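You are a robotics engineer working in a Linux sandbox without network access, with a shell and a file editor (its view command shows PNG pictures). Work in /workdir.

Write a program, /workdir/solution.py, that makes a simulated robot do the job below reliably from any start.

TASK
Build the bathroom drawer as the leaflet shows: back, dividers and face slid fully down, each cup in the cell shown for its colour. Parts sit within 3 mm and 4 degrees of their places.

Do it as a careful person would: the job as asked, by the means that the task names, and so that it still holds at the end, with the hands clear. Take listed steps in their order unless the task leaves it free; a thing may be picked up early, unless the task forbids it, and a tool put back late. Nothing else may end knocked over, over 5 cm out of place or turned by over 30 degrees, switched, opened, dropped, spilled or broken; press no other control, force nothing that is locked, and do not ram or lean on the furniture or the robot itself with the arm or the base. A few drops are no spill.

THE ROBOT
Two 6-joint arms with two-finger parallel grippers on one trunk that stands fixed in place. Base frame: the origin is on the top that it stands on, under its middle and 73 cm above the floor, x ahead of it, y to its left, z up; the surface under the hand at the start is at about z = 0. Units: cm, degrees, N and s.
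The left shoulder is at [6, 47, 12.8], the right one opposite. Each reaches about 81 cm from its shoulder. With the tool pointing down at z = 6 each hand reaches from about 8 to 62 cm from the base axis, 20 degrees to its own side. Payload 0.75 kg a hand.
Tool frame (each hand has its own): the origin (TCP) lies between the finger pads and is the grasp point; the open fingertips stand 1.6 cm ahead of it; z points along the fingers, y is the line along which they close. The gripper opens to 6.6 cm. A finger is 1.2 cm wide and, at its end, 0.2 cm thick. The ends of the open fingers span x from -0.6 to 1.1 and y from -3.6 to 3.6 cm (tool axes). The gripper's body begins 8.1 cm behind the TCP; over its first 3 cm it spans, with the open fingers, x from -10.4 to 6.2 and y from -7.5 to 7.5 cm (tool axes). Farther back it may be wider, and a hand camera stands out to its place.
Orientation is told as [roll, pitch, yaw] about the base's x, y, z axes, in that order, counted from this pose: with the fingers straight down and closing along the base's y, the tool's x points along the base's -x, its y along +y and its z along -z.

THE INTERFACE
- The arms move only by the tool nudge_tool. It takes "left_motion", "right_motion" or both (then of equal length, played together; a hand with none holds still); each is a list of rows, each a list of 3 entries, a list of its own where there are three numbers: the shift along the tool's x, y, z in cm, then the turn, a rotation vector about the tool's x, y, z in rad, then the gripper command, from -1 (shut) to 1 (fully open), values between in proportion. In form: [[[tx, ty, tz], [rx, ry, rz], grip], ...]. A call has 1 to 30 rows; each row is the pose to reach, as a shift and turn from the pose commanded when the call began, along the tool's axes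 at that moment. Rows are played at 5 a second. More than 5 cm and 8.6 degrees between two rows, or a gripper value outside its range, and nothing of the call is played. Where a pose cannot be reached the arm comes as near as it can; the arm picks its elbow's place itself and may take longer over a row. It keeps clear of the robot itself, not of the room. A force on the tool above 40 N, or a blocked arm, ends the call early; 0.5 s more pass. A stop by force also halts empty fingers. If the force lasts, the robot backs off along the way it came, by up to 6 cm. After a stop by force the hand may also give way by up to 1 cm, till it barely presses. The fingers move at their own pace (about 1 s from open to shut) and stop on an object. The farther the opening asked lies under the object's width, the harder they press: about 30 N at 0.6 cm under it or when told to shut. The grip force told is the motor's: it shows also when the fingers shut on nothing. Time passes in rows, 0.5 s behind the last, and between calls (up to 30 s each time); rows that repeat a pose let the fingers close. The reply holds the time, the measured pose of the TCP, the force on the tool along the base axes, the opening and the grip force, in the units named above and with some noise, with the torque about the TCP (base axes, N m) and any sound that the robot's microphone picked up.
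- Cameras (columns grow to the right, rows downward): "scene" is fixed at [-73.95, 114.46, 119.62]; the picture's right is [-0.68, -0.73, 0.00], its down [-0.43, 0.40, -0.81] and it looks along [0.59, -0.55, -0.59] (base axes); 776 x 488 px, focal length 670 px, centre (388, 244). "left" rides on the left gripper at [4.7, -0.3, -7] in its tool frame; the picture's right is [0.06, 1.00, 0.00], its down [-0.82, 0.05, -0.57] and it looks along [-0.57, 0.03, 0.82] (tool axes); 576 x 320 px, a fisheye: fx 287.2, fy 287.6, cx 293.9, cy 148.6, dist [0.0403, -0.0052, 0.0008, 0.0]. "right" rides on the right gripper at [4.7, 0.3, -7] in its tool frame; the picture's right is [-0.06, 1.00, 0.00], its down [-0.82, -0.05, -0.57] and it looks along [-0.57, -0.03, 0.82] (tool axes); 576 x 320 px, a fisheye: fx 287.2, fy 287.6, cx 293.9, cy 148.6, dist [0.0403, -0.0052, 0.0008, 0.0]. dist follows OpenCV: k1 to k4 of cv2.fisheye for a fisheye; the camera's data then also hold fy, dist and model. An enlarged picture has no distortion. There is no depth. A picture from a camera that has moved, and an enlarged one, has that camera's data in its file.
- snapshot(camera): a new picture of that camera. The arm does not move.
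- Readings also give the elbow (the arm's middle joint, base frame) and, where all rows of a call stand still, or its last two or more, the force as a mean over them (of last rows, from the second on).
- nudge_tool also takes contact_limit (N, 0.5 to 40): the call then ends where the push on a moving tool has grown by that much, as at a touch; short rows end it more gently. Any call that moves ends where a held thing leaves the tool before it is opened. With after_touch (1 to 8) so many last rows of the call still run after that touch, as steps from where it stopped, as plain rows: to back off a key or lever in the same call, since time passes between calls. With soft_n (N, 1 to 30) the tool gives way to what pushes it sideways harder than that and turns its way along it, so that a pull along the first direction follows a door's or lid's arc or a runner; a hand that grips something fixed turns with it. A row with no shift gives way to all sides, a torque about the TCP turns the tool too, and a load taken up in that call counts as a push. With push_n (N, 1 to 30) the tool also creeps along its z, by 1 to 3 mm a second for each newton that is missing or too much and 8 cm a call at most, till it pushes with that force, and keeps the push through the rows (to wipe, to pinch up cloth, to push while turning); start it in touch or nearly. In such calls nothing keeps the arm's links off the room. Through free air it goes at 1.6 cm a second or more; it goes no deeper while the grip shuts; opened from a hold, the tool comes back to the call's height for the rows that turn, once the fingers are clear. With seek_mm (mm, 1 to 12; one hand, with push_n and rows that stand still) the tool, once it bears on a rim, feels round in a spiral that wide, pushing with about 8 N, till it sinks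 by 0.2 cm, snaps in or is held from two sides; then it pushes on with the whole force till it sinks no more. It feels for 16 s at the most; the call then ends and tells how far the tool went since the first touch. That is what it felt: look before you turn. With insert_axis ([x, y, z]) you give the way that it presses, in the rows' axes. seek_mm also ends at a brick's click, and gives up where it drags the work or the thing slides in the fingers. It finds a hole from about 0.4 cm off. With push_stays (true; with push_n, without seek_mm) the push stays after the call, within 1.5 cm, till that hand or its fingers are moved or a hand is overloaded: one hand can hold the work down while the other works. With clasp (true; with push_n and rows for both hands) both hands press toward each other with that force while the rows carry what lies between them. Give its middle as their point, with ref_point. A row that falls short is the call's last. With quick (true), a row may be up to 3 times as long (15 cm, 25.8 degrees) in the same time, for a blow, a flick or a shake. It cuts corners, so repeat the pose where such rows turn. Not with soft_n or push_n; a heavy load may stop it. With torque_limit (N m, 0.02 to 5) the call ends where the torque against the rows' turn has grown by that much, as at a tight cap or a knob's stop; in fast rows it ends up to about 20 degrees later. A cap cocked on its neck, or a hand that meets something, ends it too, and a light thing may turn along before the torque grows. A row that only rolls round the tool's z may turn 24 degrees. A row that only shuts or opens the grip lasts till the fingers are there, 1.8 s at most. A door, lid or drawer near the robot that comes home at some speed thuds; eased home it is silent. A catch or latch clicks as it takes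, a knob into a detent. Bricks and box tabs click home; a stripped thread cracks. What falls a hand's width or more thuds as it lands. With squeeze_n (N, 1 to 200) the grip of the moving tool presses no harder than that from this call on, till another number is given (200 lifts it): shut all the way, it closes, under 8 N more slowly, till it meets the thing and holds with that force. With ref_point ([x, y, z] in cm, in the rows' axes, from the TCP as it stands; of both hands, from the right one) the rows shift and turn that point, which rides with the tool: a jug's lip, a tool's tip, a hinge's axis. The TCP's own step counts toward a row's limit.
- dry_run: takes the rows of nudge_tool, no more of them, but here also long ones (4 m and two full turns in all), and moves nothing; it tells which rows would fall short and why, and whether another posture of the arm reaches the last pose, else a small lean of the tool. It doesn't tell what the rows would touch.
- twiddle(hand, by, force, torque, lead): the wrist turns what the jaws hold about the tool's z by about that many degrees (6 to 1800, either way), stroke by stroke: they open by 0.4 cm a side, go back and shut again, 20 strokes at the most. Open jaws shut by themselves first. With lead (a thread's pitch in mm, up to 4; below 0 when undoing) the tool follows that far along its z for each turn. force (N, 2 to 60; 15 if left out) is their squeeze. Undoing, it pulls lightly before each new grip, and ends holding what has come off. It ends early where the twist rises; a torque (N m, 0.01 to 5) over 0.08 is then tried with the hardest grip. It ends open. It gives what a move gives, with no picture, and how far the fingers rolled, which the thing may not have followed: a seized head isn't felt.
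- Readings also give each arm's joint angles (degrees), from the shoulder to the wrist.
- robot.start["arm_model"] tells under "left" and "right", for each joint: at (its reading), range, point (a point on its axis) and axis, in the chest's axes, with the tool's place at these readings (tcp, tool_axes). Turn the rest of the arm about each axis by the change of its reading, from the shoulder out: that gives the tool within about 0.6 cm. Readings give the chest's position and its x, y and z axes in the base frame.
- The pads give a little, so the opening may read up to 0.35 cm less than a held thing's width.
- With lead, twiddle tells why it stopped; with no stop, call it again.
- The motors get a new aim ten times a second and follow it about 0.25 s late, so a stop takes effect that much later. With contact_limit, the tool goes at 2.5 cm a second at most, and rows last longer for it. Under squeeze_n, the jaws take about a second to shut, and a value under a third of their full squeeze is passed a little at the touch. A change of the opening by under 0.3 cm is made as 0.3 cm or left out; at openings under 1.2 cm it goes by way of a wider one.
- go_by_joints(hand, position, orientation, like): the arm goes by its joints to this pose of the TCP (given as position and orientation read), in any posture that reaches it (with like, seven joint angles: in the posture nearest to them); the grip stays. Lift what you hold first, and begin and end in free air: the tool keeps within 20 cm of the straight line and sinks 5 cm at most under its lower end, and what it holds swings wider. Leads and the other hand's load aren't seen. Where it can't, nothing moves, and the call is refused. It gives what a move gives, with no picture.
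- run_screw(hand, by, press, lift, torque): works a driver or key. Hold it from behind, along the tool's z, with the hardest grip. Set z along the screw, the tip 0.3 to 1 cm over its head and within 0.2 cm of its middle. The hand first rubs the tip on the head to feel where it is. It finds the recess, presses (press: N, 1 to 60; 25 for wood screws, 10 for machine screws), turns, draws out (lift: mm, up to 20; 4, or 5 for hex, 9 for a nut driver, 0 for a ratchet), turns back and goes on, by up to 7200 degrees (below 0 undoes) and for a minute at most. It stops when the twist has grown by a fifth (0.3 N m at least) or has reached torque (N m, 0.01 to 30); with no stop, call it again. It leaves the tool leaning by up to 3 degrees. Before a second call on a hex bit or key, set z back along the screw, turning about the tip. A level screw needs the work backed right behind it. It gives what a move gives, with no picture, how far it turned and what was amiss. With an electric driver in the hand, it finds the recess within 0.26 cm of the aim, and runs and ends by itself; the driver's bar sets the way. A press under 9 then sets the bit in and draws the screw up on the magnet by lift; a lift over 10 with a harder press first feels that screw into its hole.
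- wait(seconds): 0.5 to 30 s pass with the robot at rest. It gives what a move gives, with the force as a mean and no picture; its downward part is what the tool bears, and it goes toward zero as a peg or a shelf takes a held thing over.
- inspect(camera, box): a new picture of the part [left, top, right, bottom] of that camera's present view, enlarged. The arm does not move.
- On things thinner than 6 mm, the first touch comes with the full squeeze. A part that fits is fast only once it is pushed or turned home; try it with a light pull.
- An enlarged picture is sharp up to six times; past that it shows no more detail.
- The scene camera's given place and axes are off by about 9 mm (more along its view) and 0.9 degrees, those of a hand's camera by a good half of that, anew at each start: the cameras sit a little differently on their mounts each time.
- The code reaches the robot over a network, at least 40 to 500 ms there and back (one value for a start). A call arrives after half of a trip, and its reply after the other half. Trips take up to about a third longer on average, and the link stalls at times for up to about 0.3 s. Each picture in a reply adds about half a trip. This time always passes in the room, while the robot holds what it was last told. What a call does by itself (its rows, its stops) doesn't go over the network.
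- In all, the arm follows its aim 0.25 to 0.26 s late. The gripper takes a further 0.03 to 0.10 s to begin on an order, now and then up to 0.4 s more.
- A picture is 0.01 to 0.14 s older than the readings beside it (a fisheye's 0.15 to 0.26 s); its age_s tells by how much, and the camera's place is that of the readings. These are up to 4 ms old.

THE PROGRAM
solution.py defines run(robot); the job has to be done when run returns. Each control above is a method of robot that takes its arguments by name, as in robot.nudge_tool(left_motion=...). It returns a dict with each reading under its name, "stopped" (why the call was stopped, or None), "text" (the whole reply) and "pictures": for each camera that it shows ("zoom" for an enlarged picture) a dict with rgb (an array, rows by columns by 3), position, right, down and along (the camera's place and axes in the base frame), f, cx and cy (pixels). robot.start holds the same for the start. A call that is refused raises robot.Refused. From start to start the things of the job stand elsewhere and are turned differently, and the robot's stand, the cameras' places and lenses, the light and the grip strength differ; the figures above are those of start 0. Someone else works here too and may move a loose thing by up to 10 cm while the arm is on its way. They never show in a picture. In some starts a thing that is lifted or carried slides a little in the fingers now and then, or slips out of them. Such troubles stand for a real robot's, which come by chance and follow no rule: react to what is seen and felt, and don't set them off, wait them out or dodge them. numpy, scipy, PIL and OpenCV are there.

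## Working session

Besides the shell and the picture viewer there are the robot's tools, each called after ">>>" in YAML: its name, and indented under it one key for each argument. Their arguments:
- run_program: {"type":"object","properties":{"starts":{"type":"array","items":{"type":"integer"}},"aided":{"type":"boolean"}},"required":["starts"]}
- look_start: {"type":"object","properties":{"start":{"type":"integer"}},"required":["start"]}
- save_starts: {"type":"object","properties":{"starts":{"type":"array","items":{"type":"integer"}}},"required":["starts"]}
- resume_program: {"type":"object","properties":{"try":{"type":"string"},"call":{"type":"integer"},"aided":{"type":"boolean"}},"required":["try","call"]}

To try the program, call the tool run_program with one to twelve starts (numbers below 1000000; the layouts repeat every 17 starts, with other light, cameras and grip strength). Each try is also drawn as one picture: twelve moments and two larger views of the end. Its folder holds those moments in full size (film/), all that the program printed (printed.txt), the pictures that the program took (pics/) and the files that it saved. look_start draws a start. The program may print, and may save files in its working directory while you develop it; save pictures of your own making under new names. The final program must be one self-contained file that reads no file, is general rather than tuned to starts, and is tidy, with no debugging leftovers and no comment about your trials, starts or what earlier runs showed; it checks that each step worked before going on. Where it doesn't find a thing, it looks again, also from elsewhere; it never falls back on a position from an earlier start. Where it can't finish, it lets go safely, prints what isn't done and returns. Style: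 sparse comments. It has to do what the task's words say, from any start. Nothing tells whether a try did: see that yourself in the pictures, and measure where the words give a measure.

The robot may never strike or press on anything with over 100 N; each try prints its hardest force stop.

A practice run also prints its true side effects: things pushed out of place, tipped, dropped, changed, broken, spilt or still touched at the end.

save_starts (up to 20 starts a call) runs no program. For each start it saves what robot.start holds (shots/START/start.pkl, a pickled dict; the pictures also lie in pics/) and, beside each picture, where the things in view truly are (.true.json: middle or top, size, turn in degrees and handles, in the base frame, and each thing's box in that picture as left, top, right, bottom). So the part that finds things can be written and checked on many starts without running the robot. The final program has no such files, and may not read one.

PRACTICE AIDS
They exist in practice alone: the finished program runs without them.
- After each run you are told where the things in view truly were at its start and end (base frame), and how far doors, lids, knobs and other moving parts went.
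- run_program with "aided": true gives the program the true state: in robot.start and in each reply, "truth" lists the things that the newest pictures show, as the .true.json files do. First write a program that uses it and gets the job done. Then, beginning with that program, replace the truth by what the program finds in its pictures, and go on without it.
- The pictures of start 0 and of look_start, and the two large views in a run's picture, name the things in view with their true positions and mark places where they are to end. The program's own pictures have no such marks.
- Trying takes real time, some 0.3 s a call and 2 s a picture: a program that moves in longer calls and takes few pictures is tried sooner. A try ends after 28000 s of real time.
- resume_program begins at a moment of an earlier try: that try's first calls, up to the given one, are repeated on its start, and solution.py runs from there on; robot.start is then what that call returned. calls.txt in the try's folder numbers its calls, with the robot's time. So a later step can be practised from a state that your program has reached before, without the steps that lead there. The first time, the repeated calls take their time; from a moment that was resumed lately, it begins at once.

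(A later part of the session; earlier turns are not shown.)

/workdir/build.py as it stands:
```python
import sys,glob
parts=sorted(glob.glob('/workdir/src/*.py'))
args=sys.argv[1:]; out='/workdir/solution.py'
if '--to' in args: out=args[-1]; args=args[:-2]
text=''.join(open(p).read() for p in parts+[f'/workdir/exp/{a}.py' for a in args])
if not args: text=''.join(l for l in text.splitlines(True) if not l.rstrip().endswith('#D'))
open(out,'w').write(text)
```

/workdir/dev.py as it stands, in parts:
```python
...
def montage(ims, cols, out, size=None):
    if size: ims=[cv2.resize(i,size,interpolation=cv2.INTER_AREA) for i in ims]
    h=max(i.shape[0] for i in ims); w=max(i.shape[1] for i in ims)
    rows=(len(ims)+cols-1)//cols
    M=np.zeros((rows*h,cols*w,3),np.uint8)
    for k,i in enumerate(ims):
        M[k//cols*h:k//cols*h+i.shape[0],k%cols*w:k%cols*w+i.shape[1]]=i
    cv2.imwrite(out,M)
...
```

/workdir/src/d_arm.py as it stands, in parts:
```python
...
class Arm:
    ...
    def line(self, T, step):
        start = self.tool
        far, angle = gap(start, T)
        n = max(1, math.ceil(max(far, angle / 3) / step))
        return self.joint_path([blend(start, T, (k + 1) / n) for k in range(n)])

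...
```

>>> run_program:
  starts: [8,9,12,15]

```text
start 8: the program ran to its end; ended at 770 s after 243 calls; force stops 0; side effects: dr short0 is still touched; picture: runs/016_start8/film.png
truly, at the start (base frame, cm): drawer shell middle [31.7, -9.9, 4.7], turned 8.0 degrees; drawer back middle [31.5, -34.8, 4.4], turned 0.0 degrees; long divider middle [31.5, -26.0, 3.5], turned 0.0 degrees; long divider middle [31.5, -30.3, 3.5], turned 0.0 degrees; short divider middle [33.5, 13.0, 3.5], turned 0.0 degrees; short divider middle [33.5, 17.0, 3.5], turned 0.0 degrees; short divider middle [33.5, 21.0, 3.5], turned 0.0 degrees; square cup middle [19.9, 30.2, 4.3], turned -90.0 degrees; square cup middle [29.6, 29.4, 4.3], turned -66.0 degrees; square cup middle [17.1, 11.6, 4.3], turned 147.0 degrees; square cup middle [19.8, 21.6, 4.3], turned 124.0 degrees; bathroom drawer face middle [31.5, -41.3, 6.0], turned 0.0 degrees; drawer kit board middle [31.5, -6.0, 1.4], turned -90.0 degrees; leaflet middle [56.8, 32.0, 13.3], turned -90.0 degrees
truly, at the end (base frame, cm): drawer shell middle [31.7, -9.9, 4.7], turned 8.0 degrees; drawer back middle [30.4, -0.8, 5.0], turned 8.0 degrees; long divider middle [31.3, -7.0, 4.1], turned 8.0 degrees; long divider middle [32.1, -13.0, 4.1], turned 8.0 degrees; short divider middle [33.6, 13.0, 13.9], turned 0.0 degrees; short divider middle [33.5, 17.0, 3.5], turned 0.0 degrees; short divider middle [33.5, 21.0, 3.5], turned 0.0 degrees; square cup middle [19.9, 30.2, 4.3], turned -90.0 degrees; square cup middle [29.6, 29.4, 4.3], turned -66.0 degrees; square cup middle [17.1, 11.6, 4.3], turned 147.0 degrees; square cup middle [19.8, 21.6, 4.3], turned 124.0 degrees; bathroom drawer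 face middle [31.5, -41.3, 6.0], turned 0.0 degrees; drawer kit board middle [31.5, -6.0, 1.4], turned -90.0 degrees; leaflet middle [56.8, 32.0, 13.3], turned -90.0 degrees
TROUBLE the short divider cannot be put in as it is held | TROUBLE no way was found to bring the short divider to its place | TROUBLE no way was found to bring the short divider to its place | TROUBLE no way was found to bring the short divider to its place | TROUBLE no way was found to bring the short divider to its place | TROUBLE no way was found to bring the short divider to its place | TROUBLE no way was found to bring the short divider to its place | TROUBLE no way was found to bring the short divider to its place | <run_path>.NoWay: no way was found to bring the short divider to its place | calls 243 pics 62 t 769.8 real 1168 cpu 190

start 9: the program ran to its end; ended at 1793 s after 693 calls; force stops 0; side effects: none; picture: runs/016_start9/film.png
truly, at the start (base frame, cm): drawer shell middle [22.6, 3.4, 4.7], turned 118.0 degrees; drawer back middle [31.5, -24.8, 4.4], turned 0.0 degrees; long divider middle [31.5, -16.0, 3.5], turned 0.0 degrees; long divider middle [31.5, -20.3, 3.5], turned 0.0 degrees; short divider middle [33.5, 23.0, 3.5], turned 0.0 degrees; short divider middle [33.5, 27.0, 3.5], turned 0.0 degrees; short divider middle [33.5, 31.0, 3.5], turned 0.0 degrees; square cup middle [18.2, 38.5, 4.3], turned -138.0 degrees; square cup middle [17.4, 27.7, 4.3], turned -129.0 degrees; square cup middle [35.4, 40.9, 4.3], turned -64.0 degrees; square cup middle [27.7, 38.5, 4.3], turned -90.0 degrees; bathroom drawer face middle [27.1, -34.5, 6.0], turned 2.0 degrees; leaflet middle [56.8, 42.0, 13.3], turned -90.0 degrees
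truly, at the end (base frame, cm): drawer shell middle [22.7, 3.6, 4.7], turned 118.0 degrees; drawer back middle [14.6, -0.7, 5.0], turned 118.0 degrees; long divider middle [20.1, 2.1, 4.1], turned 118.0 degrees; long divider middle [25.5, 5.0, 4.1], turned 118.0 degrees; short divider middle [22.8, 3.6, 4.1], turned -152.0 degrees; short divider middle [25.6, -1.7, 4.1], turned 28.0 degrees; short divider middle [19.9, 8.9, 4.1], turned -152.0 degrees; square cup middle [26.7, 9.2, 4.9], turned -62.0 degrees; square cup middle [18.9, -2.1, 4.9], turned 28.0 degrees; square cup middle [18.5, 11.4, 4.9], turned 29.0 degrees; square cup middle [27.0, -4.5, 4.9], turned 119.0 degrees; bathroom drawer face middle [33.4, 9.3, 6.0], turned 118.0 degrees; leaflet middle [56.8, 42.0, 13.3], turned -90.0 degrees
TROUBLE the left arm cannot make a straight move | calls 693 pics 187 t 1792.5 real 2658 cpu 441

start 12: the program ran to its end; ended at 1396 s after 568 calls; force stops 0; side effects: none; picture: runs/016_start12/film.png
truly, at the start (base frame, cm): drawer shell middle [25.4, -6.7, 4.7], turned -86.0 degrees; drawer back middle [31.3, -34.3, 4.4], turned 0.0 degrees; long divider middle [31.3, -25.5, 3.5], turned 0.0 degrees; long divider middle [31.3, -29.8, 3.5], turned 0.0 degrees; short divider middle [33.3, 13.5, 3.5], turned 0.0 degrees; short divider middle [33.3, 17.5, 3.5], turned 0.0 degrees; short divider middle [33.4, 21.5, 3.5], turned 0.0 degrees; square cup middle [18.3, 38.6, 2.5], turned 73.0 degrees; square cup middle [17.9, 19.2, 4.3], turned -114.0 degrees; square cup middle [34.8, 26.5, 4.3], turned -17.0 degrees; square cup middle [27.6, 29.0, 4.3], turned -90.0 degrees; bathroom drawer face middle [31.3, -40.7, 6.0], turned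 0.0 degrees; drawer kit board middle [31.3, -5.5, 1.4], turned -90.0 degrees; leaflet middle [56.8, 32.0, 13.3], turned -90.0 degrees
truly, at the end (base frame, cm): drawer shell middle [25.4, -6.6, 4.7], turned -86.0 degrees; drawer back middle [34.6, -6.1, 5.0], turned -86.0 degrees; long divider middle [28.4, -6.4, 4.1], turned -86.0 degrees; long divider middle [22.4, -6.8, 4.1], turned -86.0 degrees; short divider middle [25.4, -6.6, 4.1], turned 4.0 degrees; short divider middle [25.0, -0.6, 4.1], turned 3.0 degrees; short divider middle [25.8, -12.6, 4.1], turned 4.0 degrees; square cup middle [18.3, 38.6, 2.5], turned 73.0 degrees; square cup middle [17.9, 19.2, 4.3], turned -114.0 degrees; square cup middle [34.8, 26.5, 4.3], turned -17.0 degrees; square cup middle [24.9, 2.3, 4.9], turned 4.0 degrees; bathroom drawer face middle [31.3, -40.7, 6.0], turned 0.0 degrees; leaflet middle [56.8, 32.0, 13.3], turned -90.0 degrees
TROUBLE the short divider cannot be put in as it is held | TROUBLE the left arm was stopped: it fell short | TROUBLE the left arm was stopped: it fell short | TROUBLE the left arm was stopped: it fell short | TROUBLE the left arm was stopped: it fell short | TROUBLE the left arm was stopped: it fell short | TROUBLE the left arm was stopped: it fell short | TROUBLE the left arm was stopped: it fell short | <run_path>.Trouble: the left arm was stopped: it fell short | calls 568 pics 143 t 1395.7 real 2079 cpu 300

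start 15: the program ran to its end; ended at 1755 s after 721 calls; force stops 0; side effects: none; picture: runs/016_start15/film.png
truly, at the start (base frame, cm): drawer shell middle [19.1, -2.0, 4.7], turned 98.0 degrees; drawer back middle [29.7, -28.7, 4.4], turned 0.0 degrees; long divider middle [29.6, -19.9, 3.5], turned 0.0 degrees; long divider middle [29.6, -24.2, 3.5], turned 0.0 degrees; short divider middle [31.4, 19.1, 3.5], turned 0.0 degrees; short divider middle [31.4, 23.1, 3.5], turned 0.0 degrees; short divider middle [31.4, 27.1, 3.5], turned 0.0 degrees; square cup middle [22.1, 37.4, 4.3], turned 70.0 degrees; square cup middle [30.5, 38.4, 4.3], turned 45.0 degrees; square cup middle [40.7, 34.6, 4.3], turned -90.0 degrees; square cup middle [17.5, 20.2, 4.3], turned -146.0 degrees; bathroom drawer face middle [29.7, -35.2, 6.0], turned 0.0 degrees; drawer kit board middle [29.5, 0.1, 1.4], turned -90.0 degrees; leaflet middle [56.8, 37.0, 13.3], turned -90.0 degrees
truly, at the end (base frame, cm): drawer shell middle [18.4, -1.7, 4.7], turned 111.0 degrees; drawer back middle [9.8, -5.0, 5.0], turned -69.0 degrees; long divider middle [15.6, -2.8, 4.1], turned 111.0 degrees; long divider middle [21.3, -0.6, 4.1], turned 111.0 degrees; short divider middle [18.5, -1.7, 4.1], turned -159.0 degrees; short divider middle [20.6, -7.4, 4.1], turned -159.0 degrees; short divider middle [16.3, 3.9, 4.1], turned -159.0 degrees; square cup middle [21.6, -10.1, 4.9], turned -69.0 degrees; square cup middle [13.8, -6.6, 4.9], turned 20.0 degrees; square cup middle [15.3, 6.7, 4.9], turned -156.0 degrees; square cup middle [23.0, 3.4, 4.9], turned 21.0 degrees; bathroom drawer face middle [29.7, 2.6, 6.0], turned 111.0 degrees; leaflet middle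 [56.8, 37.0, 13.3], turned -90.0 degrees
TROUBLE the short divider is not in its seat | TROUBLE the drawer has been moved | TROUBLE the drawer has been moved | calls 721 pics 201 t 1754.6 real 2575 cpu 442
```

```bash
cd /workdir; cat > brief.py <<'EOF'
import sys,re,glob
for d in sys.argv[1:]:
  for f in sorted(glob.glob(f'/workdir/runs/{d}*/log.txt')):
    print('---',f.split('/')[-2]); line=''
    for l in open(f):
        w=l.split()
        if l.startswith('== call'):
            if w[4]!='again' or 1: line+=('\n' if w[4]!='again' else ' ')+f'@{w[2]}'
        elif re.match(r'(back|long|short|teal|white|face)',l): line+=' '+re.sub(r" divider|[\[\]',]|eft|ight| 0.0(?=,)|\.0\b",'',l.strip())
        elif w[:1]==['GATE']: line+=f' G{w[1]}:{float(w[3]):.1f}/{float(w[4]):.1f}'
        elif w[:1]==['DOWN']: line+=f' D{float(w[2]):.1f}:{float(w[3]):.1f}/{float(w[4]):.1f}'
        elif 'seated' in w[:2]: line+=f' s{w[2]}/{w[3]}'
        elif w[:1]==['TROUBLE']: line+=' !'+' '.join(w[1:])[:48].replace('the ','')+'!'
        elif w[:1]==['DROPPED']: line+=' DROPPED'
        elif w[:1]==['SOUND']: line+=' '+l.strip()[:60]
    print(line.strip())
EOF
python brief.py 016
```

```text
--- 016_start12
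@49
@75 back 0.4 (r 0 5.5 0) G6.4:5.6/5.7 G5.8:4.9/5.0 D0.0:0.3/0.3 s0.77/0.86
@131 long 0.4 (r -1.6 3.6 0) G6.4:5.3/6.4 G6.4:5.7/5.9 G5.8:4.9/5.3 D0.0:0.0/0.2 s0.81/0.86
@189 long 0.4 (r -1.6 3.6 0) G6.4:5.8/5.9 G5.8:5.0/5.2 D0.0:0.2/0.2 s0.79/0.83
@237 short 1.8 (l 0 3.6 12) G6.4:6.2/6.2 G6.4:5.6/5.7 G2.2:1.7/1.7 D0.0:0.0/0.1 s0.76/0.91
@305 short 0 (l 0 3.6 0) G6.4:5.8/5.9 G2.2:1.5/1.5 D0.0:0.3/0.4 s0.72/0.83
@358 short 8.6 (l -6.5 3.6 24) (r 4.7 3.6 24) !short divider cannot be put in as it is held! @396 short 9.1 (r 4.7 -0 3.5 24) (l -4.7 0.9 180) (r 0 3.6 0) G6.4:5.7/5.7 G2.2:1.5/1.5 D0.0:0.1/0.2 s0.67/0.83
@476 teal cup 0.9 (l 0 6 0) G6.4:3.7/3.7 D0.6:0.2/0.2 s0.27/0.62
@519 teal cup 5 (l -0.5 6.4 24) !left arm was stopped: it fell short! @524 teal cup 4.8 (l -0.7 6.3 36) !left arm was stopped: it fell short! @530 teal cup 4.8 (l -0.7 6.3 36) !left arm was stopped: it fell short! @541 !left arm was stopped: it fell short! @544 !left arm was stopped: it fell short! @547 teal cup 4.8 (l -0.7 6.3 36) !left arm was stopped: it fell short! @553 teal cup 4.9 (l -0.7 6.3 36) !left arm was stopped: it fell short! @559 !left arm was stopped: it fell short! @562 teal cup 5.1 (l -0.5 6.4 24) !left arm was stopped: it fell short! @568
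--- 016_start15
@48
@72 back 1.9 (r 2 5.5 12) G6.4:5.7/5.8 G5.8:4.9/5.0 D0.0:0.1/0.2 s0.63/0.90
@121 long 0.4 (r -1.6 3.6 0) G6.4:5.8/5.9 G5.8:5.0/5.1 D0.0:0.2/0.9 D0.0:0.2/0.4 s0.80/0.87
@176 long 0.4 (r -1.6 3.6 0) G6.4:5.6/5.9 G5.8:4.9/5.0 D0.0:0.3/0.3 s0.75/0.79
@225 short 0 (l 0 3.6 0) G6.4:5.8/5.8 G2.2:1.4/1.4 D0.0:0.2/0.2 s0.83/0.95 !short divider is not in its seat! @290 short 0 (l 0 3.6 0) G6.4:5.8/5.8 G2.2:1.3/1.4 D0.0:0.1/0.1 s0.57/0.89
@343 short 2.6 (l 0 3.6 12) G6.4:5.8/5.8 !drawer has been moved! @382 short 0.4 (l -0.1 3.6 12) !drawer has been moved! @390 short 2 (l -0.1 3.6 12) G6.4:5.9/6.0 G2.2:1.5/1.5 D0.0:0.2/0.2 s0.41/0.88
@447 short 0 (l 0 3.6 0) G6.4:5.7/5.8 G2.2:1.4/1.5 D0.0:0.2/0.2 s0.65/0.79
@500 teal cup 0.9 (l 0 6 0) G6.4:3.5/3.6 D0.6:0.2/0.3 s0.62/0.72
@543 teal cup 1.8 (l -0.5 5.8 24) G6.4:3.4/3.5 D0.6:0.3/0.4 s0.47/0.60
@585 white cup 0.9 (l 0 6 0) G6.4:3.6/3.6 D0.6:0.3/0.3 s0.46/0.65
@625 white cup 1.5 (l 0.2 5.9 12) G6.4:3.6/3.6 D0.6:-0.0/0.1 s0.33/0.52
@666 face 1.3 (r 0 -0.8 9 12) G5.4:3.5/3.6 D0.0:0.1/0.2 s0.45/0.89
--- 016_start8
@53
@76 back 0.4 (r 0 5.5 0) G6.4:5.8/5.9 G5.8:5.1/5.2 D0.0:0.1/0.2 s0.54/0.79
@124 long 0.4 (r -1.6 3.6 0) G6.4:5.7/5.7 G5.8:5.0/5.1 D0.0:0.1/0.2 s0.49/0.82
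@173 long 0.4 (r -1.6 3.6 0) G6.4:5.7/5.7 G5.8:5.0/5.1 D0.0:0.1/0.1 s0.82/0.84
@220 short 2.3 (l 0 3.6 24) !short divider cannot be put in as it is held! @235 !no way was found to bring short divider to i! @236 !no way was found to bring short divider to i! @237 !no way was found to bring short divider to i! @238 !no way was found to bring short divider to i! @239 !no way was found to bring short divider to i! @240 !no way was found to bring short divider to i! @241 !no way was found to bring short divider to i! @242 !no way was found to bring short divider to i! @243
--- 016_start9
@50
@70 back 0 (r 0 5.5 0) G6.4:5.7/5.8 G5.8:5.0/5.0 D0.0:0.1/0.2 s0.83/0.85
@119 long 0.4 (r -1.6 3.6 0) G6.4:5.7/5.7 G5.8:4.8/5.0 D0.0:0.2/0.5 s0.79/0.92
@169 long 0.6 (r -1.6 3.6 12) G6.4:6.0/6.4 G6.4:5.8/6.0 G5.8:4.6/5.4 G5.8:4.7/6.0 G5.8:5.2/5.3 D0.0:0.0/0.1 s0.82/0.91
@261 short 0 (l 0 3.6 0) G6.4:5.6/5.6 G2.2:1.5/1.5 D0.0:0.2/0.3 s0.57/0.79
@317 short 0.1 (l 0 3.6 0) G6.4:6.0/6.0 G2.2:1.5/1.5 D0.0:0.1/0.1 s0.74/0.88
@368 short 0 (l 0 3.6 0) G6.4:5.7/5.8 G2.2:1.4/1.4 D0.0:0.0/0.1 s0.76/0.82
@422 teal cup 0.9 (l 0 6 0) G6.4:3.6/3.6 D0.6:0.2/0.2 s0.53/0.56
@463 teal cup 1.6 (l -0.2 5.9 12) G6.4:4.7/6.8 !left arm cannot make a straight move! @496 teal cup 10.9 (l 0.2 -0.1 5.5 6) (r 0 0.6 1.6 110) (l -0 -0.2 6.5 12) G6.4:3.4/3.4 D0.0:0.2/0.3 s0.21/0.58
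@560 white cup 0.9 (l 0 6 0) G6.4:3.7/3.8 D0.6:0.1/0.2 s0.19/0.55
@601 white cup 0.9 (l 0 6 0) G6.4:3.6/3.7 D0.6:0.1/0.1 s0.12/0.51
@644 face 5.9 (r -2 -0.8 9 36) G5.4:3.7/3.9 D0.0:0.1/0.2 s0.75/0.89
```

View /workdir/runs/016_start9/film.png

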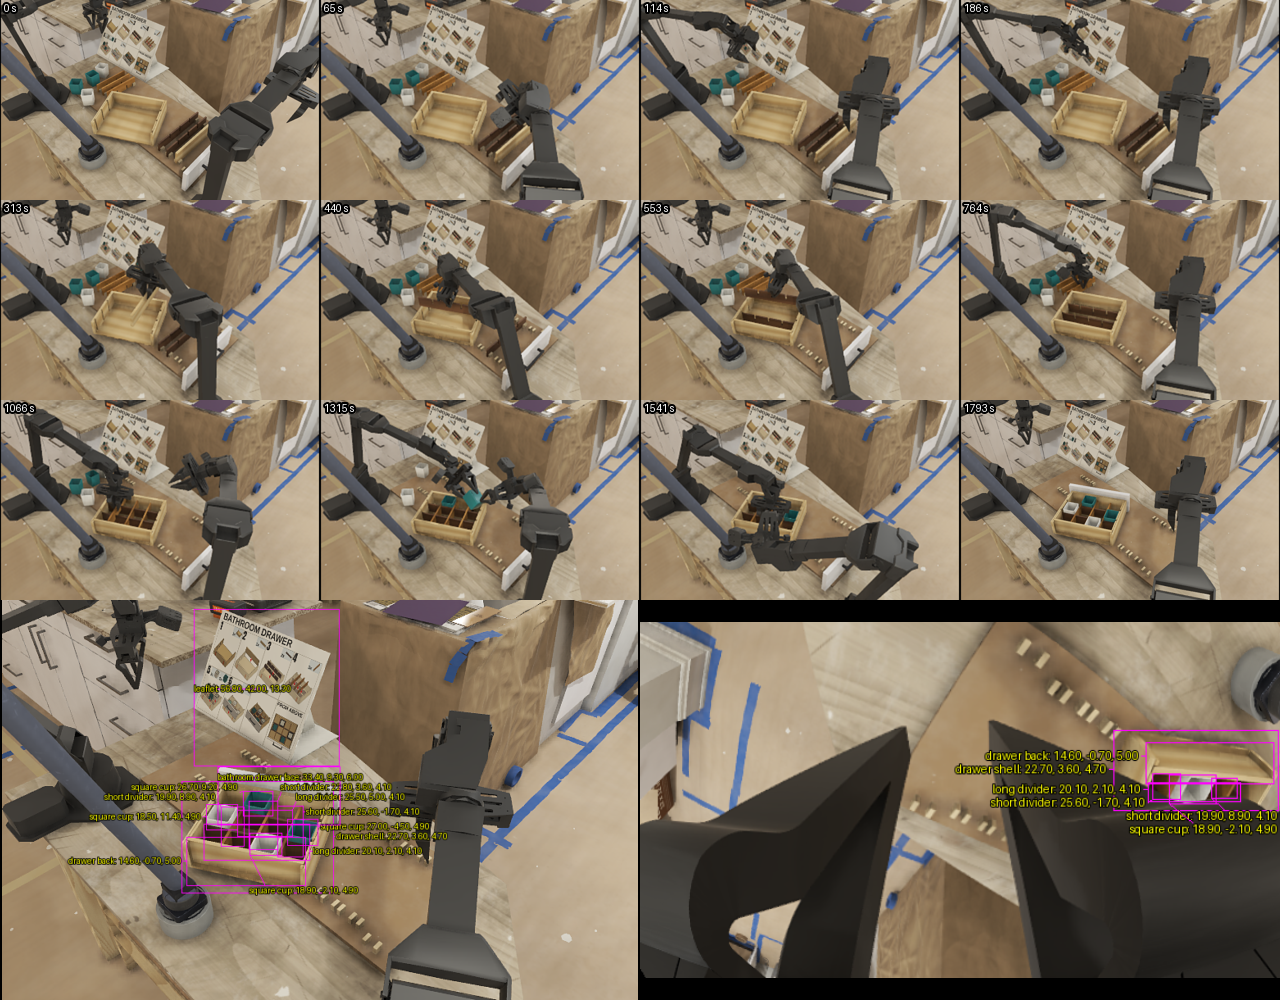

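```bash
cd /workdir && ls runs/016_start9 | grep -v "^ck" ; grep -v settle runs/016_start9/log.txt | sed -n '/== call 463/,/== call 496/p' | cut -c1-200; grep -v settle runs/016_start8/log.txt | sed -n '/== call 220/,/== call 236/p' | cut -c1-200; grep "seated" runs/016_start15/log.txt | cut -c1-100;  python -c "
from dev import *
import os
f=sorted(glob.glob('runs/016_start9/film/*'))
print(f[-3:])
n=[l.split()[0][1:] for l in open('runs/016_start9/log.txt') if ' seated ' in l]
ims=[cv2.imread('runs/016_start9/d/001.jpg'),cv2.imread('runs/016_start9/d/%03d.jpg'%int(n[-1])),cv2.imread('runs/016_start9/d/%03d.jpg'%int(n[-2]))]
montage(ims,3,'view/m.png')"
```

```text
calls.txt
d
film
film.png
log.txt
pics
printed.txt
rec.pkl
solution.py
== call 463 t=1189.6 teal cup
  #73 refit cup 0.87 0.55 0.47 0.52 0.44 0.40
  cup teal 0.53 [28.  38.5  4.2]
teal cup 1.6 [('left', [-0.2, 0.0, 5.9], 12)] 
  #74 refit cup 0.85
  gripped 5.1 5.15 [-0.1 -0.1 -0.1mm 0.0 -0.0 -0.2d] [0.6 0.9 0.1]
  #75 measure 0.76 0.84 0.69 (+0.08) 0.68 shell [0.8 0.2 -0.0mm 0.0 0.0 -0.0d] slid [0.3 1.0 0.1mm 0.3 -0.1 -0.0d] at [0.9 1.5 88.8mm -0.2 0.0 -0.2d]
  #76 measure 0.78 0.83 0.75 (+0.05) 0.70 shell [0.2 -0.4 -0.0mm 0.0 0.0 -0.1d] slid [0.4 0.3 0.1mm 0.4 0.1 0.2d] at [0.2 1.4 67.2mm -0.2 0.1 -0.2d]
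  #77 measure 0.78 0.76 0.79 (-0.19) 0.67 shell [-0.1 0.0 0.0mm 0.0 0.0 0.0d] slid [3.9 -0.1 -4.6mm -0.1 -18.1 0.0d] at [16.9 -2.2 59.3mm -0.1 -19.6 -0.4d]
  GATE 6.4 0 4.7 6.8 [-1.4  2.6  7.8]
  TROUBLE the left arm cannot make a straight move
== call 496 t=1271.2 again
== call 220 t=699.4 short divider
  #30 refit short divider 0.89 0.67
short divider 2.3 [('left', [0.0, 0.0, 3.6], 24)] 
  #31 refit short divider 0.83
  gripped 0.51 0.6 [-0.8 0.1 -0.2mm 0.0 0.0 0.1d] [ 0.  -0.1  0.2]
  TROUBLE the short divider cannot be put in as it is held
== call 235 t=752.6 again
  TROUBLE no way was found to bring the short divider to its place
== call 236 t=754.7 again
  #13 seated 0.63 0.90 [-0.4 -2.4 0.6mm -2.5 0.5 -0.4d]
  #22 seated 0.80 0.87 [0.0 0.1 0.1mm -0.0 0.3 0.2d]
  #30 seated 0.75 0.79 [0.2 -0.3 0.4mm -0.2 0.2 0.1d]
  #41 seated 0.83 0.95 [-1.9 0.2 0.1mm -0.3 1.9 -1.2d]
  #50 seated 0.57 0.89 [0.5 0.2 -0.5mm -0.2 -0.0 0.0d]
  #67 seated 0.41 0.88 [0.2 0.5 1.6mm -2.7 0.2 -0.2d]
  #76 seated 0.65 0.79 [1.0 0.3 0.3mm -0.3 -0.4 0.4d]
  #83 seated 0.62 0.72 [0.2 -0.6 -0.3mm 0.0 -0.5 -0.3d]
  #90 seated 0.47 0.60 [-0.1 -0.6 0.3mm -0.0 -0.2 -0.0d]
  #97 seated 0.46 0.65 [0.3 0.3 -0.3mm -0.0 0.2 1.8d]
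  #104 seated 0.33 0.52 [-0.6 0.5 -0.2mm 0.3 -0.2 -0.8d]
  #113 seated 0.45 0.89 [0.1 -0.2 1.5mm -0.1 0.0 0.0d]
['runs/016_start9/film/09_1315s.png', 'runs/016_start9/film/10_1541s.png', 'runs/016_start9/film/11_1793s.png']
```

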